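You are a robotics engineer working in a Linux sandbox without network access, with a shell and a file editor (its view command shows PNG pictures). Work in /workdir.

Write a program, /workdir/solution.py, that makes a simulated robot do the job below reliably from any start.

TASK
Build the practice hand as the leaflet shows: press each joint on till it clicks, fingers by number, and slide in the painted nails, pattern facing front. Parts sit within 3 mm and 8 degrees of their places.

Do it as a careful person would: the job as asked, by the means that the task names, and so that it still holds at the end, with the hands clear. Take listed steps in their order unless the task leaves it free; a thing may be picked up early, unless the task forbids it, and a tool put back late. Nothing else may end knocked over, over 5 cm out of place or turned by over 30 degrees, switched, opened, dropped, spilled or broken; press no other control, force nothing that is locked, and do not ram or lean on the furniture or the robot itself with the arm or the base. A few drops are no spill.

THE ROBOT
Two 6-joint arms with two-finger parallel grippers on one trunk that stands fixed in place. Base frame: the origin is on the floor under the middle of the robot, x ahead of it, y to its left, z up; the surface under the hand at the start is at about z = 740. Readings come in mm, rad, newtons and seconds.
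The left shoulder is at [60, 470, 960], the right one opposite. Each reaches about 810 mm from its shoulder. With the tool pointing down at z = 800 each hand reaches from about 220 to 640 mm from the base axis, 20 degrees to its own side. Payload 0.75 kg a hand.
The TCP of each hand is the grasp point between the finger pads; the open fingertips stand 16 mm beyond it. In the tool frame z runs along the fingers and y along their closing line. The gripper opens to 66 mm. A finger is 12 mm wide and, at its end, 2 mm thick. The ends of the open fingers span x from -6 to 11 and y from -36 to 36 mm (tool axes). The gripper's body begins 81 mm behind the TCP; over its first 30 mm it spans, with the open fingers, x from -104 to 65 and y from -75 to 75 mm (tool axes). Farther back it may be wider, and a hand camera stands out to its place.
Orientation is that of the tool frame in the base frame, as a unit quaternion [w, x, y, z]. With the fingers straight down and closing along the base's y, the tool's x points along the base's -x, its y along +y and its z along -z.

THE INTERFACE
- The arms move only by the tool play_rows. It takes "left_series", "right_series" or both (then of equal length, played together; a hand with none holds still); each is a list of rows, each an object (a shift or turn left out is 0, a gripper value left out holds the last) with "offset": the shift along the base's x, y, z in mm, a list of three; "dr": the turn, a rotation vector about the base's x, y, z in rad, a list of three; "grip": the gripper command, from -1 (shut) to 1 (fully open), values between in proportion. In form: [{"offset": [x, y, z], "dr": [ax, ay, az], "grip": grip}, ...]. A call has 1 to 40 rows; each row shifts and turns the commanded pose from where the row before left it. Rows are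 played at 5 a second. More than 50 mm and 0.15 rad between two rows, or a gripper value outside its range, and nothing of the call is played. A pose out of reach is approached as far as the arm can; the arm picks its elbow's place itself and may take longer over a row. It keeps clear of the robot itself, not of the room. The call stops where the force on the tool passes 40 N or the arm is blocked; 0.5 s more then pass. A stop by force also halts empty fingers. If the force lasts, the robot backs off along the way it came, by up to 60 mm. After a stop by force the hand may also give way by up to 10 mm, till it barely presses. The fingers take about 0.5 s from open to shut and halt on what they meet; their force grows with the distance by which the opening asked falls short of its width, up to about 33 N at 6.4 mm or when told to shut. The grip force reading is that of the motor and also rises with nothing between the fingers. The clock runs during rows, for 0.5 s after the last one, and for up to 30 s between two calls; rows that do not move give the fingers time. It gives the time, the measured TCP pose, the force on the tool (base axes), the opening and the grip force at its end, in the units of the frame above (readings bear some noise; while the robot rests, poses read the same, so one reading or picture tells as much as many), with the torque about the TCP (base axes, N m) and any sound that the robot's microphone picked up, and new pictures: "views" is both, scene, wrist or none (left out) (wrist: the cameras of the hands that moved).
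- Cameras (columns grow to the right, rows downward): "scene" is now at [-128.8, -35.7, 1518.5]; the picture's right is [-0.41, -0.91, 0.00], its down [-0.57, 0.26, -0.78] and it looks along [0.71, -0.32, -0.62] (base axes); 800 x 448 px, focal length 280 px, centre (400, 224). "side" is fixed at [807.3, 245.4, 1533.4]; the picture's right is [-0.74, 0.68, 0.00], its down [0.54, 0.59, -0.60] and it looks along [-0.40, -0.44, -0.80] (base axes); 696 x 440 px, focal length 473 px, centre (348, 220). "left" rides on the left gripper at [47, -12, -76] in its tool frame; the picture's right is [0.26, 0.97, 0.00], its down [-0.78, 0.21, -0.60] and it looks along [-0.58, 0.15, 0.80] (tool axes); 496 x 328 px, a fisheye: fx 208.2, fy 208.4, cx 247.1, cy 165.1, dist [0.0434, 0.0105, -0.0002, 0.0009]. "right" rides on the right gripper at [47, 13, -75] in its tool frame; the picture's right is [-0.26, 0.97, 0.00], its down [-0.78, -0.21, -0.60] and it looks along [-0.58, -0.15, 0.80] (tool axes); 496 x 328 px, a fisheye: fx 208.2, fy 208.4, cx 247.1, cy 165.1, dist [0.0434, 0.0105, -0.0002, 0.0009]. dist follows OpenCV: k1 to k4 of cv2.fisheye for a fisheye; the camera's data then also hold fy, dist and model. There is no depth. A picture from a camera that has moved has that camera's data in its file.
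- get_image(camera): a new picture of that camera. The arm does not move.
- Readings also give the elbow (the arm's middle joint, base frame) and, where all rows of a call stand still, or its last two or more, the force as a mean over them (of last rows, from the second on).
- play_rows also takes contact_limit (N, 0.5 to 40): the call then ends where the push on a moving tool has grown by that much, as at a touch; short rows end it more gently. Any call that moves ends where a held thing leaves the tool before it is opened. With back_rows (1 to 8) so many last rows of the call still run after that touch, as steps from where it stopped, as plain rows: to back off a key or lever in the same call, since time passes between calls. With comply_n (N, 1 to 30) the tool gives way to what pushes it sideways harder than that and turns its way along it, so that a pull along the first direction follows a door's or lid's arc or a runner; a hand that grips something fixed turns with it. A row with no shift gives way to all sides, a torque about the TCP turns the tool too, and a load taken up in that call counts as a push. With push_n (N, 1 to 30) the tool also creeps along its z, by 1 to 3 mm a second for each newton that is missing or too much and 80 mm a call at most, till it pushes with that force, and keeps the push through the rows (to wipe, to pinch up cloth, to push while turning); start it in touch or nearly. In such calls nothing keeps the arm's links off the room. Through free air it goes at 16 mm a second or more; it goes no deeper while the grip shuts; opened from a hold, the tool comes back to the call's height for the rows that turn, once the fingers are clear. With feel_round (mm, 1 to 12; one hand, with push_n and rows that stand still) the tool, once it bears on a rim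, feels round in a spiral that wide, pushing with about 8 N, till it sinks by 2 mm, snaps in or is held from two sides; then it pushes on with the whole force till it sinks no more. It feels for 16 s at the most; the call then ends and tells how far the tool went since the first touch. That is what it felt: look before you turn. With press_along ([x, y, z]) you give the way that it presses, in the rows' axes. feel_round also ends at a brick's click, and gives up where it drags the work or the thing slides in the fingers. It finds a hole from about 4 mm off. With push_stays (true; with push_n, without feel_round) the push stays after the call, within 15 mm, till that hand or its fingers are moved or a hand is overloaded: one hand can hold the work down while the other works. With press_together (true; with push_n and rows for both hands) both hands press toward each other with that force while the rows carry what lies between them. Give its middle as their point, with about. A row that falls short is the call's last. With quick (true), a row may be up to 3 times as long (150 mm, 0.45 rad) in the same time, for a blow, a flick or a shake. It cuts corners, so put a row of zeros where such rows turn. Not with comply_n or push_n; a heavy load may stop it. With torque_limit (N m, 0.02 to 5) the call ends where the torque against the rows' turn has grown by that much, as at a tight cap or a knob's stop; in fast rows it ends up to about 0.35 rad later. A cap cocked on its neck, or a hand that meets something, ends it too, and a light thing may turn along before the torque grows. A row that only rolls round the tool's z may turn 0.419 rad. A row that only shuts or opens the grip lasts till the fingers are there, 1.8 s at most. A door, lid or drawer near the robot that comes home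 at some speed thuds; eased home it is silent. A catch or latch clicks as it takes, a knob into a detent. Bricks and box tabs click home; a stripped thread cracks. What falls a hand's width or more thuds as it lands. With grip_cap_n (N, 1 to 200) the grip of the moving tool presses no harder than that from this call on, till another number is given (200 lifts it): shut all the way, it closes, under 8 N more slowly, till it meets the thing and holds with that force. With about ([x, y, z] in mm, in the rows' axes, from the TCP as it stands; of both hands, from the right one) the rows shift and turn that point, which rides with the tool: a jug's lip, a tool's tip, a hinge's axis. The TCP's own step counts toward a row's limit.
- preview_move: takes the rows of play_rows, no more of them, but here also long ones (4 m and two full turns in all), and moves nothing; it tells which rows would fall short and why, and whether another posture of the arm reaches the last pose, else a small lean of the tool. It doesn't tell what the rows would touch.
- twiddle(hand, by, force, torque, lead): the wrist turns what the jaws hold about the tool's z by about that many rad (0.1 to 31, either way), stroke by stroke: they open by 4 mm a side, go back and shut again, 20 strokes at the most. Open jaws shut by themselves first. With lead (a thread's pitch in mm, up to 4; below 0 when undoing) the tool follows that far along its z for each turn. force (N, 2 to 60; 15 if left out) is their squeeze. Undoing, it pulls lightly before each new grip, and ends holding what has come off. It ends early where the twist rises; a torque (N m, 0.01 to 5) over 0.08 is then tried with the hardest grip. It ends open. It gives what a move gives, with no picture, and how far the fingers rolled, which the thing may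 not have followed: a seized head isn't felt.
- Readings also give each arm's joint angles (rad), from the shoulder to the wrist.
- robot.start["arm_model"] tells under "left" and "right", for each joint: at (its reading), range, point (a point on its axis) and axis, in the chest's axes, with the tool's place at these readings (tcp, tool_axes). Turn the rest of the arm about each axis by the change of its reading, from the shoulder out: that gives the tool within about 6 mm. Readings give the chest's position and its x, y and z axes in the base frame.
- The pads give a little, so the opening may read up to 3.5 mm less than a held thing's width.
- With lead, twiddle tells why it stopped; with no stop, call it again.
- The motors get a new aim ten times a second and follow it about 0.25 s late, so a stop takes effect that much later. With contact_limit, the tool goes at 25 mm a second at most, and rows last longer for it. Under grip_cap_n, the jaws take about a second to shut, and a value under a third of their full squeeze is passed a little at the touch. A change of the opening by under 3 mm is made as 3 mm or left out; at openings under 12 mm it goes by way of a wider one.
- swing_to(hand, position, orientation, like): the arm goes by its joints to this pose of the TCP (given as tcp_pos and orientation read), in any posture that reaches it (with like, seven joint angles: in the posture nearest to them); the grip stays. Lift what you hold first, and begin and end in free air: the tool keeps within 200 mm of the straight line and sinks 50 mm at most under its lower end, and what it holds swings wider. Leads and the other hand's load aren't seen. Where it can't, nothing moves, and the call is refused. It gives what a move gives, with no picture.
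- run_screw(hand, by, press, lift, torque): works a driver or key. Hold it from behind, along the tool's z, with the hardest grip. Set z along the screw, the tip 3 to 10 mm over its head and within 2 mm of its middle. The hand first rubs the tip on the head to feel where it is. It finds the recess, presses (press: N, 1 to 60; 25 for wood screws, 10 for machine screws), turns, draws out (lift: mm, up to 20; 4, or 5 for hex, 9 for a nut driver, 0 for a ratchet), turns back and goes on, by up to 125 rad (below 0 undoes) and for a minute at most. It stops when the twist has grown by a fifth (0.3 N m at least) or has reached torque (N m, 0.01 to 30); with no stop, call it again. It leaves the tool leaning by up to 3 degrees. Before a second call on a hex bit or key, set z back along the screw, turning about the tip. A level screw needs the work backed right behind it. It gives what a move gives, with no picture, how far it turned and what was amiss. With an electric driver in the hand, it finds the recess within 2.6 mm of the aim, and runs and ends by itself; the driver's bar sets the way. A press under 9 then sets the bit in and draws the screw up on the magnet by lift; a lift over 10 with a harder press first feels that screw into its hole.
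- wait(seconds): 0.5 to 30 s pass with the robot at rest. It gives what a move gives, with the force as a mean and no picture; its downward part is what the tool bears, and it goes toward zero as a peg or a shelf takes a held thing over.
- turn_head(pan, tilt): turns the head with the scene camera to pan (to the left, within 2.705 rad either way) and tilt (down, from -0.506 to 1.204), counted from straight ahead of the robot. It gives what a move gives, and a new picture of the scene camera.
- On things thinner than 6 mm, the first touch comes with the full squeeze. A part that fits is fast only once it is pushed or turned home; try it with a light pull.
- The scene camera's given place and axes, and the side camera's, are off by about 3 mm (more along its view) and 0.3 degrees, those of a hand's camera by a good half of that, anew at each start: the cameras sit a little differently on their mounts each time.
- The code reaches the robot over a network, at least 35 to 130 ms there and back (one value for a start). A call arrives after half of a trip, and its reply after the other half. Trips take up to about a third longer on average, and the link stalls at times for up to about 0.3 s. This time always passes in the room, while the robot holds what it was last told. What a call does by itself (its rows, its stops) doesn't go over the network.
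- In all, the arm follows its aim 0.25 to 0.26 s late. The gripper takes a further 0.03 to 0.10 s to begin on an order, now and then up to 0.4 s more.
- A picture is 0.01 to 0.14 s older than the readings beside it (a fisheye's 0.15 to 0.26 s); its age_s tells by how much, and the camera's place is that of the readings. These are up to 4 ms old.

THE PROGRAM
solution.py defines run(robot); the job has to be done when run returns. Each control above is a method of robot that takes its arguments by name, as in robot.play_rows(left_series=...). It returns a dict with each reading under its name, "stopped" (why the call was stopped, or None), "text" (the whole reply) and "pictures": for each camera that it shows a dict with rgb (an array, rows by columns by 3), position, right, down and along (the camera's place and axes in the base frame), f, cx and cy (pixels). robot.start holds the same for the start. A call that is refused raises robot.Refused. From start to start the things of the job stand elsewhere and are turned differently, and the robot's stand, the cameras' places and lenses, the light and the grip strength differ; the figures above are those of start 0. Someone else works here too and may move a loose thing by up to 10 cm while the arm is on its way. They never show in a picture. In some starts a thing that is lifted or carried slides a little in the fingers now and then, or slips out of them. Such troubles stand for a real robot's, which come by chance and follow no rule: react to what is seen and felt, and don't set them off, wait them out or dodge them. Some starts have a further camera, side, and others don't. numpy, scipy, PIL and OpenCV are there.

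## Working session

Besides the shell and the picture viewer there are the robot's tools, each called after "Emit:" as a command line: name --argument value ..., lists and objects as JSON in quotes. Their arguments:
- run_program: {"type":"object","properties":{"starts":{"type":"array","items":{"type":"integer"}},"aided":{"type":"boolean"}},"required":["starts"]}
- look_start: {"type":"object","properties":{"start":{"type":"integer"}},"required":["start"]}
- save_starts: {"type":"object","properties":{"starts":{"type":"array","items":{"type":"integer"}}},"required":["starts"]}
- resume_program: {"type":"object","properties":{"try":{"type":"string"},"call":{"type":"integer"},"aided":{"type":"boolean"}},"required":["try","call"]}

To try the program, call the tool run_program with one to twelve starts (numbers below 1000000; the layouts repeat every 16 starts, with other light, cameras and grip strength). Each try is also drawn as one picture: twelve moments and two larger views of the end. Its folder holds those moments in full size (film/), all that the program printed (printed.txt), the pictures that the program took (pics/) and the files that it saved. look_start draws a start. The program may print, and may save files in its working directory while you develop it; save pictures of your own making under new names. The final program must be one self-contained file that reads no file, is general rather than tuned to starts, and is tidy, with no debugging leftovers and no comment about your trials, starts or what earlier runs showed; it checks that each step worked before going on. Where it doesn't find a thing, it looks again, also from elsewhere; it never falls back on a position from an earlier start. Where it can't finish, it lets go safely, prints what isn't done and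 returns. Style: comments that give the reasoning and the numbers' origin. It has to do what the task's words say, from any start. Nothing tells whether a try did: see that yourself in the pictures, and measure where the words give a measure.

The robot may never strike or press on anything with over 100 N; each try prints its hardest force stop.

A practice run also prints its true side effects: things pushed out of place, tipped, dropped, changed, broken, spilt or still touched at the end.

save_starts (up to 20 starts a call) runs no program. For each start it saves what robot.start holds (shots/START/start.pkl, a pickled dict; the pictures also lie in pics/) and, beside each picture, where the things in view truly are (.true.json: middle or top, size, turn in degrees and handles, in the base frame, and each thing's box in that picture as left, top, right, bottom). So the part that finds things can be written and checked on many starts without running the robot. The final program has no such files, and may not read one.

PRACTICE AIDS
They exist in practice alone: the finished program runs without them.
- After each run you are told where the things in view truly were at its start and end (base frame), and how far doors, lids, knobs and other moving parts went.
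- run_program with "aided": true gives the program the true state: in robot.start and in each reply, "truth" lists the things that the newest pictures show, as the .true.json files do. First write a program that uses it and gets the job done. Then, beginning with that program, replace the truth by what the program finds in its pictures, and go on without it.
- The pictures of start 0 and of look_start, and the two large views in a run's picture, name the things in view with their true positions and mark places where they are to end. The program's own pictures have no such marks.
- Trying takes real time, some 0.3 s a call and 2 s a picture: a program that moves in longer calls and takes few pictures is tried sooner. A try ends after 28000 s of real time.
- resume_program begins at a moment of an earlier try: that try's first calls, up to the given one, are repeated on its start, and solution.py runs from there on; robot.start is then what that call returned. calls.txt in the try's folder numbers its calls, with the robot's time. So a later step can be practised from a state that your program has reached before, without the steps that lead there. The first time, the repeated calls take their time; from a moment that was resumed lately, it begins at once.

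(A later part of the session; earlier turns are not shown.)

```bash
cd /workdir; cat src/i_scout.py src/h_bench.py
```

```text
# ---------------------------------------------------------------- moving about and searching

PARKED = np.array([0., -0.55, 2.1, 0., 1.4, 0.])    # folded, straight ahead of the shoulder
# Views of the board: a point of it, then azimuth, tilt and roll of the tool. They
# differ in every joint, so that they also calibrate the arms.
TOUR = {'right': ((120, -25, 0, 5, 0), (70, -15, 30, 25, 0), (250, -90, -45, -10, 0), (200, 0, 70, 20, 0),
                  (210, 105, -10, 5, 0), (150, 15, 0, 25, 0), (290, 0, -70, 10, 0), (150, -25, 0, 0, 150),
                  (10, -45, 0, 28, 0)),
        'left': ((-110, -25, 0, 8, 0), (-70, -15, 20, 25, 0), (-150, -25, -55, 10, 0), (-110, -25, 60, 25, 0),
                 (-50, 15, -10, 33, 0), (-130, -60, 0, 5, 140), (0, -15, 20, 38, 0))}
# The same for the table round the board.
OUTSKIRTS = {'right': ((40, -190, 0, -5, 0), (60, -170, 60, 10, 0), (200, -190, -30, -15, 0), (380, -100, -40, -10, 0),
                       (350, -150, 20, -10, 0), (70, 110, 20, 30, 0), (130, 130, -10, 25, 0)),
             'left': ((-40, -190, 0, -5, 0), (-60, -170, 60, 10, 0), (-200, -190, -30, -15, 0), (-300, -60, -30, -5, 0),
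                      (-70, 110, 20, 30, 0), (-170, 120, -10, 25, 0))}
# Nearly level views past the board's ends, which tell how high the things there are.
FLANKS = {'right': ((380, 110, -30, 60, 0), (380, 80, -50, 55, 0)), 'left': ((-390, 20, -30, 55, 0),)}


def aimed(arm, point, distance, azimuth, tilt, roll=0):
    """Poses of the tool in which its camera has a point in the part of the picture that is free of the jaws."""
    sight = unit(np.array([-0.3, -0.12 * SIDE[arm.hand], 0.95]))
    camera = arm.mount[:3, 3] + np.multiply.outer(distance, sight)
    return shift(*point) @ leaning(azimuth, tilt, roll) @ shift(*-camera.T)


class Scout(Bench):
    """Moves the hands through free air and finds the kit with their cameras."""

    def go(self, arm, pose, at_least=0.):
        """Goes to over a pose, as near to it as is safe without a look."""
        held = self.held(arm)
        load = apply(held.pose, held.cloud(4)) if held else np.zeros((0, 3))
        others = arm_cloud(self.other(arm))
        up, across = way_to(arm, pose, self.relief([held], [others]), load, at_least)
        # A relief knows no overhangs, and the other hand may be one.
        hand, tree = np.vstack(hand_points(round(arm.width))), KDTree(others)
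        gaps = [tree.query(apply(tool, hand), distance_upper_bound=14)[0].min() for tool in arm.pose_at(np.array([arm.q] + up))]
        if min(gaps) < min(gaps[0] - 2, 14):
            raise NoWay('the other hand is over the %s one' % arm.hand)
        if held or arm.width > OPEN - 5:
            arm.follow(up + across)
        else:
            arm.follow(up)
            arm.follow(across or [arm.q], opening=OPEN)

    def park(self, arm):
        """If the other hand is over this one, it has to go first; if both are caught, this one backs out."""
        for _ in range(3):
            for some in (arm, self.other(arm)):
                if np.abs(arm.q - PARKED).max() < 0.2:
                    return
                try:
                    self.go(some, some.pose_at(PARKED))
                except NoWay:
                    if some is not arm:
                        arm.glide(arm.tool.pose @ shift(z=-25))
        raise NoWay('the %s hand finds no way out' % arm.hand)

    def travel(self, arm, pose, at_least=0.):
        """The other arm first gets out of the way."""
        self.park(self.other(arm))
        self.go(arm, pose, at_least)

    def watch(self, arm, point):
        """Brings the other hand's camera to where it sees a point at right angles to this one's."""
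        watcher = self.other(arm)
        azimuth, tilt, distance = grid(np.arange(-90, 91, 15), (10, 22, 35, 48, 60, 72), (140, 160, 185, 220, 260, 300))
        tools = aimed(watcher, point, distance, azimuth, tilt)
        sights = unit(point - apply_each(tools, watcher.mount[:3, 3]))
        costs = (np.where(spare(watcher.joints_for(tools)) > 0, distance / 60, np.inf) + 2 * np.abs(sights[:, Z] + 0.1)
                 + 4 * (sights @ unit(point - arm.camera.world()[:3, 3])) ** 2)
        swings = shift(*point) @ turn(Z, rad([-18, -9, 0, 9, 18])) @ shift(*-point)    # as the part is turned into line
        relief = self.relief(clouds=[apply(swing, arm_cloud(arm)) for swing in swings])
        for k in np.argsort(costs)[:np.isfinite(costs).sum()]:
            if relief.gaps(tools[k:k + 1], np.vstack(hand_points(OPEN)), [22])[0, 0] > 14:
                note('watch', describe(tools[k]), distance[k])    # DEV
                return self.go(watcher, tools[k])
        raise Trouble('there is no place to watch from')

    def sight_of(self, arm, point, azimuth, tilt, roll=0, distance=230):
        """Looks at a point from about the given side, counted from the shoulder's; None if the hand can't."""
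        side, ahead = SIDE[arm.hand], np.degrees(np.arctan2(*(point - shoulder(arm.hand))[1::-1]))
        aside, steeper, farther = grid(np.arange(-30, 31, 15), np.arange(-20, 41, 5), (0, -30, 40))
        tools = aimed(arm, point, distance + farther, ahead + side * azimuth + aside, tilt + steeper, side * roll)
        costs = np.abs(aside) / 15 + np.abs(steeper) / 7 + np.abs(farther) / 25
        clear = self.relief().gaps(tools, np.vstack(hand_points(OPEN, True)), [13])[0] > 15
        costs[~clear | (spare(arm.joints_for(tools)) < 0.1)] = np.inf
        for k in np.argsort(costs)[:min(3, np.isfinite(costs).sum())]:
            try:
                self.travel(arm, tools[k])
            except NoWay:
                continue
            return self.sight(self.look(arm, 2), arm.tints)

    def tour(self, stops):
        return list(filter(None, [self.sight_of(arm, apply(self.board.pose, (x, y, 0)), *angles)
                                  for arm in self.arms for x, y, *angles in stops[arm.hand]]))

    def circle(self, point):
        """Sights of the table round a point from four sides."""
        point = np.r_[point[:2], TABLE + 15]
        arms = sorted(self.arms, key=lambda arm: norm(point - shoulder(arm.hand)))
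        second = arms[1] if norm(point - shoulder(arms[1].hand)) < 720 else arms[0]
        return list(filter(None, [self.sight_of(arm, point, *angles) for arm, angles in (
            (arms[0], (-50, 5)), (arms[0], (0, 25)), (arms[0], (60, 15)), (second, (15, 5)))]))

    def face(self):
        """Sights of the hand on the stand from the front, one by each camera."""
        point = apply(self.stand.world(), (-15, 0, 170))
        return list(filter(None, [self.sight_of(arm, point, -35, 45, 0, 190) for arm in self.arms]))

    def examine(self, nail):
        """Tells which way round a fallen nail lies.

        Its pattern shows through, so only the curve of its ends tells its front; that takes close, slanting looks.
        """
        arm = min(self.arms, key=lambda arm: norm(nail.middle() - shoulder(arm.hand)))
        sights = [self.sight_of(arm, nail.middle(), azimuth, 28, 0, 140) for azimuth in (-70, -20, 30, 80)]
        sights, guess, fits = [sight for sight in sights if sight], nail.pose, []
        for sight in sights:
            sight.bodies = sight.fixtures + self.parts
        for some in [np.eye(4)] + nail.lookalikes():
            fit = fit_guess(sights, nail, guess @ some, leeway(guess @ some, 3, 8, 2))
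            if fit.share() > FOUND:
                fits.append((np.minimum(np.square(fit.misses), 1).mean(), nail.pose))
        note('examine', len(sights), *['%.2f' % fit[0] ** .5 for fit in fits])    # DEV
        nail.pose = min(fits, key=lambda pair: pair[0])[1] if fits else guess
        nail.settle()

    def find_missing(self, sights):
        """Large parts first, as they may hide the others."""
        for sight in sights:
            self.check_loose(sight)
        for names in [('cuff',), ('palm',), ('finger', 'tip')] + [('nail %d' % n,) for n in COLOUR]:
            wanted = [part for part in self.missing if part.name.startswith(names)]
            if wanted and sights:
                method = NailSearch if wanted[0].kind == 'nail' else Search
                for part in method(sights, self.board, self.stand, self.parts, wanted[0].paint).find(wanted):
                    note('found', part.name, part.middle(), 'lying' * int(part.lying()))    # DEV
                    self.missing.remove(part)
                    self.parts.append(part)
                    if part.last_seen is not None and norm(part.middle() - part.last_seen) > 15:
                        part.shunned = []
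                    if part.kind == 'nail' and part.lying():
                        self.examine(part)
        self.lay_floor()

    def doubt_names(self):
        """A missing finger or tip may have been taken for another; so the lying ones are told apart anew."""
        if any(part.round for part in self.missing):
            for part in self.loose():
                if part.round and part.lying():
                    self.lose(part)

    def search(self):
        """Looks for the missing parts where they were last seen, then all over the board, then round it."""
        if any(part.round and part.losses % 3 == 2 for part in self.missing):    # it keeps going missing
            self.doubt_names()
        sights = self.face() if any(part.kind == 'nail' for part in self.missing) else []
        for place in [part.last_seen for part in self.missing if part.last_seen is not None]:
            sights += self.circle(place)
        self.find_missing(sights)
        for stops in (TOUR, OUTSKIRTS):
            if self.missing:
                sights += self.tour(stops)
                self.doubt_names()
                self.find_missing(sights)
        for part in self.missing:
            part.last_seen = None

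    def survey(self):
        """Finds the board with the head's camera, then the kit and the clutter with those of the hands."""
        for arm in self.arms:
            self.park(arm)
        for pan, tilt in ((-0.1, 0.75), (-0.4, 0.65), (0.2, 0.85)):
            picture = self.robot.turn_head(pan=pan, tilt=tilt)['pictures']['scene']
            view = View(picture, Frame(camera_pose(picture)), [self.board, self.stand])
            self.board_found = find_board(view, self.board, self.stand)
            if self.board_found:
                break
        else:
            raise Trouble('the board was not found')
        self.lay_floor()
        sights = self.tour(TOUR)
        if min(len(arm.sightings) for arm in self.arms) < 4:
            raise Trouble("the hands' cameras don't make out the board")
        for sight in sights:    # the first pictures gain from what later ones showed of the stand
            Fit([sight], [self.board, self.stand], {sight.frame: spread(1.5, 0.5)}, (4, 3, 2))
        for number, slot in zip(nails_in_rack(sights, self.board), RACK_SLOTS):
            nail = next(part for part in self.missing if part.name == 'nail %d' % number)
            nail.pose = self.board.pose @ shift(*slot)
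            self.missing.remove(nail)
            self.parts.append(nail)
        self.find_missing(sights)
        if self.missing:
            sights += self.tour(OUTSKIRTS)
            self.doubt_names()
            self.find_missing(sights)
        sights.append(self.sight(view, []))
        for stops in (None, FLANKS):    # the hands only go low once they know where they may
            sights += self.tour(stops) if stops else []
            self.clutter = clutter(sights, self.board, self.parts)
            self.lay_floor()


# ---------------------------------------------------------------- what is on the bench

def note(*things):    # DEV
    print(' ', *[t if isinstance(t, str) else np.round(np.array(t) * ([1, 1, 1, 57.3, 57.3, 57.3] if np.size(t) == 6 else 1), 1) for t in things])    # DEV


def describe(M):    # DEV
    z = M[:3, 2]    # DEV
    return 'az%d t%d%s%s' % (np.degrees(np.arctan2(z[1], z[0])), np.degrees(np.arccos(np.clip(-z[2], -1, 1))) + .5, 'H' if M[2, 0] > 0.05 else '', 's' if abs(M[2, 1]) > .1 else '')    # DEV


class Bench:
    """The arms, the kit and what else stands near it, as far as they have been seen."""

    def __init__(self, robot):
        self.robot = robot
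        self.arms = [Arm(robot, hand) for hand in SIDE]
        self.board = Frame(np.eye(4), None, board_shapes())
        self.stand = Frame(np.eye(4), self.board, stand_shapes())
        self.parts = []
        self.missing = [Part('cuff'), Part('palm')] + [part for n in COLOUR for part in (
            Part('finger', n), Part('tip'), Part('nail', n))]
        self.clutter = TABLE + 110    # till it has been seen, the table is taken to be as high as the palm
        self.cut = 0                  # how much lower it is taken to be than it looked
        self.board_found = False
        self.lay_floor()

    def lay_floor(self):
        """The heights of everything but the kit."""
        places = Relief.places()
        floor = np.maximum(ground(self.board, places), np.ravel(self.clutter) - self.cut)
        floor[places[:, X] < 175] = 893          # the robot's own platform
        floor[np.abs(places[:, Y]) > 590] = 1500    # the hands stay within the robot's width
        if self.board_found:
            # The leaflet leans back somewhere behind the board; there is room there only about the parts that were found.
            aside, behind, _ = apply(inv(self.board.pose), np.c_[places, floor]).T
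            foot = 150.
            for x, y, _ in (apply(inv(self.board.pose), part.middle()) for part in self.parts):
                foot = np.maximum(foot, y + 24 - 0.15 * np.abs(aside - x))
            floor = np.maximum(floor, TABLE + 2.5 * (behind - foot))
        self.floor = floor.reshape(Relief.SIZE)

    def held(self, arm):
        return next((part for part in self.parts if part.parent is arm.tool), None)

    def loose(self):
        return [part for part in self.parts if part.parent is None]

    def assembly(self):
        """The stand and what is fast on it; cuff and nails have too much play to tell its pose."""
        return [self.stand] + [part for part in self.parts if self.stand in part.chain() and part.kind not in ('cuff', 'nail')]

    def landmarks(self):
        return [self.board] + self.assembly()

    def other(self, arm):
        return self.arms[arm is self.arms[0]]

    def lose(self, part):
        part.attach(None)
        part.home, part.last_seen = None, part.middle()
        part.losses += 1
        self.parts.remove(part)
        self.missing.append(part)

    def doubt_clutter(self, part):
        """The clutter's heights err upward by up to 20 mm; near a part that they bar, they are cut down a little."""
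        self.cut = np.minimum(self.cut + 5 * (norm(Relief.places() - part.middle()[:2], axis=1) < 150), 20)
        self.lay_floor()
        self.lose(part)

    def relief(self, without=(), clouds=()):
        """All that is on the bench but for some parts, and any further clouds of points."""
        bodies = [body for body in [self.board, self.stand] + self.parts if body not in without and self.board_found]
        return Relief(self.floor, [apply(body.world(), body.cloud(1.2)) for body in bodies] + list(clouds))

    def view(self, arm):
        bodies = [self.board, self.stand] + self.parts + arm.jaws + self.other(arm).jaws
        return View(arm.picture(), arm.camera, bodies, arm.tints)

    def sight(self, view, tints):
        return Sight(view, [self.board, self.stand], [jaw for arm in self.arms for jaw in arm.jaws], tints)

    def stand_may_slide(self, mm):
        """The stand is round, so pictures tell little of its turn till the palm is on."""
        return sliding(mm, mm if self.assembly()[1:] else mm / 15)

    def fit_tool(self, arm, view, stand_within):
        known = len(arm.sightings)
        if known:
            free = {arm.tool: spread(6, 2) if known < 6 else spread(1.5, 0.5), self.stand: self.stand_may_slide(stand_within)}
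            return Fit([view], self.landmarks(), free, *(((8, 5, 3, 2), 16) if known < 6 else ((6, 4, 3, 2), 0)))
        # Before its first picture the wrist may be some 4 degrees off, more than one fit can find.
        fits = []
        for roll, spin in ((0, 0), (1, 0), (-1, 0), (0, 1), (0, -1), (1, -1), (-1, 1)):
            arm.tool.pose = arm.pose_at(arm.q + [0, 0, 0, 0.07 * roll, 0, 0.07 * spin])
            fits.append((Fit([view], self.landmarks(), {arm.tool: spread(12, 4)}, (10, 6, 4, 2), 30), arm.tool.pose))
            if fits[-1][0].share() > 0.8:
                break
        fit, arm.tool.pose = max(fits, key=lambda pair: pair[0].hits.sum())
        return fit

    def follow_stand(self, view):
        """Looks for a stand that has slid farther than a fit reaches; tells if it was found."""
        before, found = self.stand.pose, []
        for x, y in sorted(zip(*grid(*[np.arange(-100, 101, 25)] * 2)), key=lambda offset: norm(offset)):
            self.stand.pose = before @ shift(x, y)
            fit = Fit([view], self.assembly(), {self.stand: sliding(15, 10)}, (8, 5, 3, 2), 20)
            if fit.share() > FOUND and fit.hits.sum() > 40:
                found.append((fit.merit(), self.stand.pose))
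                if fit.share() > 0.7:
                    break
        self.stand.pose = max(found, key=lambda pair: pair[0])[1] if found else before
        return bool(found)

    def look(self, arm, stand_within=0.5):
        """Takes a picture and fits the tool's pose to it, and that of the stand, which may have slid."""
        view, tool, stand = self.view(arm), arm.tool.pose, self.stand.pose
        fit = self.fit_tool(arm, view, stand_within)
        if len(arm.sightings) >= 6 and fit.hits[1:].sum() < 0.4 * fit.tried[1:].sum() - 15:
            arm.tool.pose, self.stand.pose = tool, stand
            note('stand?', fit.hits, fit.tried)    # DEV
            fit = self.fit_tool(arm, view, 3 if self.follow_stand(view) else stand_within)
        self.seen(arm, view, fit, tool)    # DEV
        if fit.share() > 0.5:
            arm.learn(fit.information(arm.tool))
        else:
            arm.tool.pose = tool
        return view

    def locate(self, views, part, prior, search=0, turns=(), least=FOUND):
        """Fits a part to views, also after each of some turns in its own axes; it stays as it was unless it is found."""
        before, home, fits = part.pose, part.home, []

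        def attempt(pose, back):
            part.home = None if fits else home
            fit = fit_guess(views, part, pose, prior(pose), search=search)
            # The farther a guess has turned, the more clearly it has to be better; a held part seldom turns at all.
            turned = min(1, norm(untwist(inv(before) @ part.pose)[3:]) / (np.pi / 2 if home is None else 0.5))
            fits.append((fit.merit() - turned * (10 + 0.2 * fit.tried.sum()) - 2 * bool(fits), fit, part.pose, back))
            return max(fits, key=lambda entry: entry[0])[1:]

        fit, pose, back = attempt(before, None)
        hidden = fit.tried.sum() < 10 + 60 * min(fit.share(), 0.25)    # too little of it is in view to doubt it
        for some in () if hidden else turns:
            fit, pose, back = attempt(before @ some, inv(some))
        if back is not None:    # that guess may only have had more luck in finding the place
            fit, pose, _ = attempt(pose @ back, None)
        found = fit.share() >= least
        part.pose = pose    # DEV
        self.located(views, part, fits, fit, before)    # DEV
        part.pose = pose if found else before
        part.home = pose if found and home is not None and fit is not fits[0][1] else home
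        return found or hidden

    def locate_resting(self, view, part, earlier=()):
        """Which way round the part is, is judged with earlier sights of it; where it is, by the view alone."""
        if part.kind == 'nail' and not part.lying():    # seen edge on it is faint, and its slot leaves it little room
            return self.locate([view], part, lambda pose: leeway(pose, 2, 1, 0.4), 6, least=0.35)

        def prior(pose):
            if not part.round or holder_under(self.board, pose[:3, 3]) is not None:
                return leeway(pose, 2, 3 if part.round else 5, 0.4)
            pitch = np.r_[0, 0, 0, np.cross(pose[Z, :3], UP)] / rad(1.5)    # a single view tells little of it
            return leeway(pose, 2, 8 if abs(pose[Z, Z]) < 0.7 else 20, 0.4) + np.outer(pitch, pitch)

        turns = part.lookalikes() if part.round else ()
        if earlier and turns:
            for sight in earlier:
                sight.bodies = sight.fixtures + self.parts
            self.locate([view, *earlier], part, prior, 12, turns)
        found = self.locate([view], part, prior, 12, () if earlier else turns)
        part.settle(ground(self.board, part.middle()[None, :2])[0])
        return found

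    def locate_load(self, views, part, doubt=False):
        """Fits how the part lies in the jaws; it may have slid along them, swung between them or been set square."""
        if self.locate(views, part, part.in_jaws, 0, part.lookalikes() if doubt and part.round else ()):
            return True
        turns = list(turn(Y, rad([-45, -30, -15, 15, 30, 45])))
        if part.grasp['makeshift']:
            turns += list(turn(Z, rad([-45, -30, -15, 15, 30, 45])))
        pads = inv(part.pose) @ shift(PAD_MIDDLE, 0, 12 if part.grasp['makeshift'] else 8)
        return self.locate(views, part, lambda pose: spread((5, 0.5, 5), (4, 10, 6), pose), 24, pads @ turns @ inv(pads))

    def check_loose(self, sight):
        """Gives up the loose parts whose colour is missing where they should be in plain view."""
        for part in self.loose():
            if part.kind != 'nail':
                points = apply(part.world(), part.solids[0].cloud(8) * 0.6 + 0.4 * part.solids[0].middle)
                hues, _, weight = sight.sample(points)
                owner = sight.cast(unit(apply(inv(sight.frame.world()), points)), self.parts)[2]
                plain = (weight > 0.6) & (owner == self.parts.index(part))
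                if plain.mean() > 0.6 and shows(hues[plain], HUES[part.paint]).mean() < 0.15:
                    note('gone', part.name, part.middle())    # DEV
                    self.lose(part)

    def seen(self, *a): pass    # DEV
    def located(self, *a): pass    # DEV
    def checkpoint(self, *a): pass    # DEV
```

```bash
cd /workdir; cat src/j_hands.py
```

```text
# ---------------------------------------------------------------- taking and putting down

LOOKING_HEIGHT = 35.
# Places on the bare table between the robot and the board where a part may be put down, best first.
SPOTS = [(x, y) for y in (-60, 25, -145, 110, -230, 195, -315, 280) for x in (390, 335)]


class Joint:
    """A part's place in the hand: its seat on an earlier part, and how high over it it starts to slide on."""

    def __init__(self, kind, number, onto, seat, entry, final=True):
        self.kind, self.number, self.onto, self.seat, self.entry = kind, number, onto, seat, entry
        self.final = final    # rather than a place to stand a nail in meanwhile
        self.name = kind + (' %d' % number if number else '')
        self.snaps = kind not in ('cuff', 'nail')
        self.part = None    # once it is on
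        self.misses = 0     # how often a part hasn't gone on though it looked in line

    def base(self):
        return self.onto.part if isinstance(self.onto, Joint) else self.onto

    def world(self):
        return (self.base() or self.onto).world() @ self.seat

    def takes(self, part):
        return part.kind == self.kind and part.number in (0, self.number)


class Hands(Scout):
    """What the hands do with one part."""

    def holder(self, part):
        return next((arm for arm in self.arms if part.parent is arm.tool), None)

    def look_for(self, part, arm, earlier=()):
        """Makes sure that nothing near the hand has been moved; fits the part, if one is given, to the picture."""
        view, count = self.look(arm), len(self.parts)
        sight = self.sight(view, arm.tints)
        self.check_loose(sight)
        if part in self.parts and not self.locate_resting(view, part, earlier):
            self.lose(part)
        if len(self.parts) < count:
            raise Trouble('the %s is not where it was' % self.missing[-1].name)
        return sight

    def reach_for(self, part, arm, grasp, relief, sights):
        """Brings the open jaws round a part, unless a close look shows that it lies otherwise than was planned for."""
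        planned, opening = part.world() @ grasp['pose'][0], grasp['opening'][0]

        def cost(tool):
            return holding_cost(arm, tool[None] @ inv(grasp['pose']), grasp, relief)[0, 0]

        def revised():
            before = part.world()
            sights.append(self.look_for(part, arm, sights))
            roll = untwist(inv(before) @ part.world())[5]
            if part.round and part.lying() and (abs(roll) < 0.45 or grasp['makeshift']):    # the jaws stay level
                grasp['pose'] = turn(Z, -roll) @ grasp['pose']
            tool = part.world() @ grasp['pose'][0]
            if cost(tool) < cost(planned) + 2.5 and norm(step_between(planned, tool)[3:]) < 0.5:
                return tool
            note('replan', cost(planned), cost(tool), step_between(planned, tool))    # DEV

        goal, off = planned, step_between(arm.tool.pose, shift(z=LOOKING_HEIGHT) @ planned)
        just_seen = sights and norm(off[:3]) < 25 and norm(off[3:]) < 0.3    # from here; another look would only add noise
        if not just_seen:
            self.travel(arm, planned, LOOKING_HEIGHT)
            if arm.at((0, 0, 0))[Z] > planned[Z, 3] + LOOKING_HEIGHT + 25:
                self.look_for(None, arm)
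                arm.glide(shift(z=LOOKING_HEIGHT + 10) @ planned, opening=opening)
            goal = revised()
        tight = goal is not None and cost(goal) >= 1    # then the jaws come down in small steps, after one more look
        if tight:
            arm.glide(shift(z=LOOKING_HEIGHT - 5) @ goal, opening=opening)
            goal = goal if just_seen else revised()
        if goal is None:
            return False
        pads = (PAD_MIDDLE, 0, 10)
        place = apply(goal, pads) + 3.5 * UP * grasp['pinch']    # under a fallen nail the ground is found by touch
        if tight:
            arm.lower(pads, place, 1.5)
        else:
            arm.glide(shift(z=14) @ goal, opening=opening)
            arm.lower(pads, place, 1.5, (0.45, 0.6, 1))
        note('reached', step_between(goal, arm.tool.pose), arm.force)    # DEV
        if arm.at(pads)[Z] > place[Z] + 5:
            raise Trouble('the jaws were held up over the %s' % part.name)
        return True

    def pick(self, part, plan):
        sights = []
        for _ in range(4):
            cost, arm, grasp = plan.first_grasp()
            if not np.isfinite(cost):
                self.doubt_clutter(part)
                raise Trouble('no grasp reaches the %s' % part.name)
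            note(part.name, part.middle(), arm.hand, cost, describe(part.world() @ grasp['pose'][0]), grasp['pose'][0][:3, 3], 'makeshift' * int(grasp['makeshift'][0] > 0))    # DEV
            part.shunned.append(grasp['pose'][0])    # should it fail, the next try is another
            if self.reach_for(part, arm, grasp, plan.relief, sights):
                break
            part.shunned.pop()
        else:
            raise Trouble('the %s looks different from every side' % part.name)
        if grasp['pinch']:
            arm.touch_down((PAD_MIDDLE, 0, 16))
        arm.grip(0, 5 if grasp['pinch'] else FULL_SQUEEZE)    # squeezed hard by its edges, a nail springs out
        note('gripped', arm.width, arm.force)    # DEV
        if not grips(arm, part, grasp):
            arm.grip(grasp['opening'][0])
            self.lose(part)
            raise Trouble('the jaws missed the %s' % part.name)
        part.attach(arm.tool)
        part.grasp, part.troubles = grasp, 0
        # The jaws bring the part to their middle and set it square to their pads.
        off = untwist(part.pose @ grasp['pose'][0]) * [1, 0, 1, 0, 1, 0]
        part.pose = part.home = twist(off) @ inv(grasp['pose'][0])
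        arm.glide(shift(z=22) @ arm.tool.pose)
        self.locate_load([self.look(arm)], part, True)
        note('in hand', untwist(part.pose @ part.grasp['pose'][0]))    # DEV
        part.revise_grasp()

    def put_down(self, part, arm, place):
        self.travel(arm, place @ inv(part.pose), 20)
        self.locate_load([self.look(arm)], part)
        goal = place @ inv(part.pose)
        arm.glide(shift(z=12) @ goal)
        arm.lower((0, 0, 0), goal[:3, 3] - UP, 5, (0.6, 1))
        note('put', step_between(place, part.world()), arm.force, 'at', apply(place, (0, 0, part.trunk / 2)), describe(goal), 'lying' * int(abs(place[2, 2]) < .7))    # DEV
        self.release(part, arm, place)

    def let_go(self, part, arm):
        """Lays a part on the bare table as it comes, the jaws pointing down; it has to be found anew."""
        tools = shift(*np.transpose(SPOTS), TABLE) @ leaning(0, 0)
        tools = tools[(self.relief([part]).gaps(tools, -UP[None], [50])[0] > 0) & (spare(arm.joints_for(tools)) > 0)]
        if not len(tools):
            raise Trouble('there is no place for the %s' % part.name)
        reach = max(16, apply(part.pose, part.cloud(4))[:, Z].max())
        self.put_down(part, arm, shift(z=reach + 3) @ tools[0] @ part.pose)
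        self.lose(part)

    def release(self, part, arm, pose, onto=None):
        part.parent, part.pose, part.home, part.shunned = onto, pose, pose if onto else None, []
        arm.grip(arm.width + JAW_ROOM + 3)
        arm.glide(shift(z=25) @ arm.tool.pose)

    def confirm(self, joint, views):
        """Whether a part is still on its joint. A nail that has left it or ridden up has to be put in anew."""
        part = joint.part
        if part.kind != 'nail':    # its click was heard, and its neighbours hide much of it
            fit = fit_guess(views, part, part.pose, PLAY)
            return fit.hits.sum() > 0.35 * fit.tried.sum() - 10
        fit = fit_guess(views, part, part.pose, spread((0.7, 0.7, 4), (3, 3, 2)))
        seen = sum(fit.matched) > FOUND * len(fit.matched) - 2    # most of the grey nail's edges are faint
        off = untwist(inv(joint.seat) @ part.pose)
        note('confirm', part.name, seen, off, '%d/%d' % (sum(fit.matched), len(fit.matched)))    # DEV
        if not seen or norm(off[:3]) > 2.6 or norm(off[3:]) > rad(7):
            joint.part = part.home = None
            part.attach(None) if seen else self.lose(part)
        return joint.part is not None


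# ---------------------------------------------------------------- fitting a part

PUSHES = (6, 12, 18, 24, 29, 33, 37, 41, 48)    # N; the robot itself stops where its reading passes 40 N
# The tips look alike, but each has its catch at the height of its own finger: a shorter finger holds
# it up early, and on a longer one it never clicks. On its own, a push of 4 N stops it this high over its seat.
TIP_CATCH = 6.
# 24 N bring a part at least so far down its peg if it is in line; more would cock one that is not.
IN_LINE = {'finger': 3., 'tip': 5.3}
PLAY = spread(0.3, (1, 1, 3.5))    # of a part on its peg
# What is tried after each miss, by the x, y (mm) and turn (degrees) that are hardest to see. A peg
# draws a part in from 2 mm and 5 degrees off.
ROUND_TRIES = ((0, 0, 0), (0, 0, 0), (0, 0, 7), (0, 0, -7), (0, 0, 0), (0, 0, 14), (0, 0, -14))
FLAT_TRIES = ((0, 0, 0), (0, 0, 0), (1.3, 0, 0), (-1.3, 0, 0), (0, 1.2, 0), (0, -1.2, 0))


class Fitting:
    """Puts the part that an arm holds onto its joint, while the other hand watches."""

    def __init__(self, hands, part, arm, joint):
        self.hands, self.part, self.arm, self.joint = hands, part, arm, joint
        # The height over the seat down to which nothing can touch.
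        self.free = joint.entry
        if part.kind == 'tip':
            self.free = max(self.free, max(FINGER_LENGTH.values()) - FINGER_LENGTH[joint.number] + TIP_CATCH + 2)

    def clicked(self):
        return any(arm.clicked for arm in self.hands.arms)

    def foot(self):
        """The part's foot in the axes of the tool."""
        return self.part.pose[:3, 3]

    def place(self):
        """The part's foot in the axes of its seat."""
        return apply(inv(self.joint.world()), self.arm.at(self.foot()))

    def over(self, height):
        """The part's pose so high over its seat; a nail keeps in front of its bed till it has passed the tip's crown."""
        tries = ROUND_TRIES if self.part.round else FLAT_TRIES
        x, y, spin = tries[self.joint.misses % len(tries)]
        y -= 1.5 * (self.part.kind == 'nail' and height > self.joint.entry + 4)
        return self.joint.world() @ shift(x, y, height) @ turn(Z, rad(spin))

    def miss(self, height):
        return step_between(self.part.world(), self.over(height))

    def pads(self):
        """The point of the part's axis that lies between the pads, in the axes of the tool."""
        return apply(self.part.pose, (0, 0, apply(inv(self.part.pose), (PAD_MIDDLE, 0, 8))[Z]))

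    def look(self, doubt=False):
        """Fits the held part and all that is built to the pictures of both hands."""
        hands, part, arm, watcher = self.hands, self.part, self.arm, self.hands.other(self.arm)
        views = [hands.look(watcher, 2), hands.view(arm)]
        free = {arm.tool: spread(1, 0.3), watcher.tool: spread(0.7, 0.25), hands.stand: hands.stand_may_slide(0.5),
                **dict.fromkeys(hands.assembly()[1:], PLAY)}
        before = arm.tool.pose    # DEV
        Fit(views, hands.landmarks(), free, (6, 4, 3))
        if not hands.locate_load(views, part, doubt):
            raise Trouble('the %s is not in the jaws as it was' % part.name)
        fit = Fit(views, hands.landmarks() + [part], {**free, part: part.in_jaws(part.pose)}, (3, 2))
        arm.believe()
        part.revise_grasp()
        hands.seen(arm, views, fit, before)    # DEV

    def hover(self, doubt):
        """Holds the part upright and turned the right way, well clear of the joint."""
        height = self.free + 16
        for attempt in range(4):
            if attempt or not doubt:
                self.arm.glide(self.over(height) @ inv(self.part.pose))
            self.look(doubt and not attempt)
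            miss = self.miss(height)
            note('miss', miss)    # DEV
            if norm(miss[:2]) > 15 or norm(miss[3:]) > rad(25):
                raise Trouble('the %s lies askew in the jaws' % self.part.name)
            if norm(miss[:3]) < 6 and norm(miss[3:]) < rad(2 + attempt / 2):
                break

    def sink(self, height, step):
        """Lets the part down the joint's axis, mending its sideways miss; tells if it got so low.

        It gives up once the aim has gained 9 mm on the tool, which is a push of 4 to 5 N.
        """
        owed = 0
        while self.place()[Z] > height + 1 and owed < 9 and not self.clicked():
            was = self.place()[Z]
            if not owed and was > self.joint.entry:
                self.arm.brace()
            down = np.clip(was - height, 2, step)
            self.arm.nudge(self.over(was - down)[:3, 3] - self.arm.at(self.foot()), self.foot())
            owed = max(0, owed + down - (was - self.place()[Z]))
            note('to', was - down, self.place(), self.arm.force, 'owed', owed)    # DEV
        return owed < 9

    def engage(self):
        """Brings the part down till it has begun to slide on; tells if it did, rather than being another finger's tip."""
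        part, arm, entry = self.part, self.arm, self.joint.entry
        self.hands.travel(arm, self.over(self.free + 16) @ inv(part.pose))
        self.hands.look(arm, 2)
        arm.glide(self.over(self.free + 16) @ inv(part.pose))
        self.hands.watch(arm, self.over(entry + 6)[:3, 3])
        for attempt in range(5):
            self.hover(not attempt)
            arm.lower(self.foot(), self.over(self.free + 5.5)[:3, 3], 1.2)
            arm.brace()
            if self.sink(entry + 5.5, 3):
                self.look()
                miss = self.miss(entry + 5.5)
                note('check', miss)    # DEV
                if norm(miss[:2]) > 3.5 or norm(miss[3:]) > rad(4.5):
                    continue
                # The chamfers draw it in from 2 mm off; the rest is mended on the way.
                if self.sink(entry + 1.5, 2) and self.sink(entry - 2.5, 2):
                    return True
            if self.clicked():
                return True
            self.look()
            aside, height = norm(self.place()[:2]), self.place()[Z]
            note('held up', self.place(), self.miss(height))    # DEV
            # A tip meets its catch soon after the peg's top; if it looks in line there, only a push can tell.
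            if height < entry - (0.4 if part.kind == 'tip' and aside < 1 else 1.5):
                return True
            arm.ease(self.pads())
            # A tip that is out of line gets a millimetre past the peg's top; one that stays higher is at its catch.
            if part.kind == 'tip' and (height > entry + 1.5 or attempt and height > entry - 0.3 and aside < 1.5):
                length = FINGER_LENGTH[self.joint.number] + height - TIP_CATCH
                part.made_for = min(FINGER_LENGTH, key=lambda n: abs(FINGER_LENGTH[n] - length))
                if part.made_for != self.joint.number:
                    break
            self.joint.misses += 1
        arm.glide(shift(z=15) @ arm.tool.pose)
        if part.kind != 'tip':
            raise Trouble('the %s does not line up' % part.name)
        return False

    def push(self, forces):
        """Pushes harder and harder till the part clicks or, if it has no catch, is down; then once more to seat it."""
        arm, snaps = self.arm, self.joint.snaps
        # The push has to point into the stand's foot, or the stand tips over its rim.
        middle = self.hands.stand.world()[:3, 3]
        outward = (arm.at(self.pads()) - middle) * [1, 1, 0]
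        way = unit(middle + outward * min(1, 28 / (norm(outward) + 1e-9)) - arm.at(self.pads())) if snaps else -UP
        start = arm.at(self.foot())
        try:
            for force in forces:
                strayed = (arm.at(self.foot()) - start) * [1, 1, 0]
                jammed = force > 24 and self.place()[Z] > IN_LINE.get(self.part.kind, np.inf)
                if self.clicked() or jammed or not snaps and self.place()[Z] < 2 or norm(strayed) > 8:
                    break
                arm.bear(self.pads(), force * way - snaps * strayed)    # 1 N a mm against tipping and sliding
                note('bear', force, self.place(), arm.force, self.miss(0)[3:] * 57.3)    # DEV
            for _ in range(3):
                was = self.place()[Z]
                if was > 1 or not snaps:
                    arm.bear(self.pads(), (14 if snaps else 3) * way)
                    note('seat', self.place(), arm.force)    # DEV
                if was - self.place()[Z] < 1 or self.place()[Z] < -4:
                    break
            arm.ease(self.pads())
        except Stopped:
            pass    # at its force limit the robot backs off by itself

    def press(self):
        """Slides the part the rest of the way and presses it home; tells if it is on."""
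        snaps, nail = self.joint.snaps, self.part.kind == 'nail'
        for attempt in range(2 if snaps else 4):
            if attempt:    # once more, set straight
                self.look()
                note('again', self.miss(0))    # DEV
                self.arm.glide(self.over(max(self.place()[Z], 1) + 1) @ inv(self.part.pose))
                self.arm.brace()
            self.sink(0, 4 if nail else 7)
            # One swift push gets a little further before the robot stops it.
            self.push(((12, 24, 52) if attempt else PUSHES) if snaps else (3, 5, 7) if nail else (3, 6, 9))
            if self.place()[Z] < -4 and not snaps:
                raise Trouble('the %s has gone past its seat' % self.part.name)
            if self.clicked() if snaps else self.place()[Z] < 2.5:
                return True
        self.joint.misses += 1
        return False

    def carry_out(self):
        """Tells if the part is on, rather than being another finger's tip."""
        part, joint = self.part, self.joint
        for arm in self.hands.arms:
            arm.clicked = False
        part.grasp['pressing'] += 2    # should this fail time and again, another grasp comes out cheaper
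        if not self.engage():
            part.refused.append(joint.number)
            joint.misses = 0
            note('REFUSED', part.made_for)    # DEV
            return False
        if not self.press():
            raise Trouble('the %s did not go home' % part.name)
        note('on', joint.name, untwist(inv(joint.world()) @ part.world()), 'click' * self.clicked(), 'meanwhile' * (not joint.final))    # DEV
        if joint.final:
            joint.part = part
            self.hands.release(part, self.arm, joint.seat, joint.base())
        else:
            self.hands.release(part, self.arm, joint.world())
        view = self.hands.look(self.hands.other(self.arm), 3)
        if joint.final and part.kind == 'nail':    # it has no catch, and the jaws may have lifted it
            if not self.hands.confirm(joint, [view, self.hands.look(self.arm)]):
                raise Trouble('the %s has not stayed in' % part.name)
        return True
```

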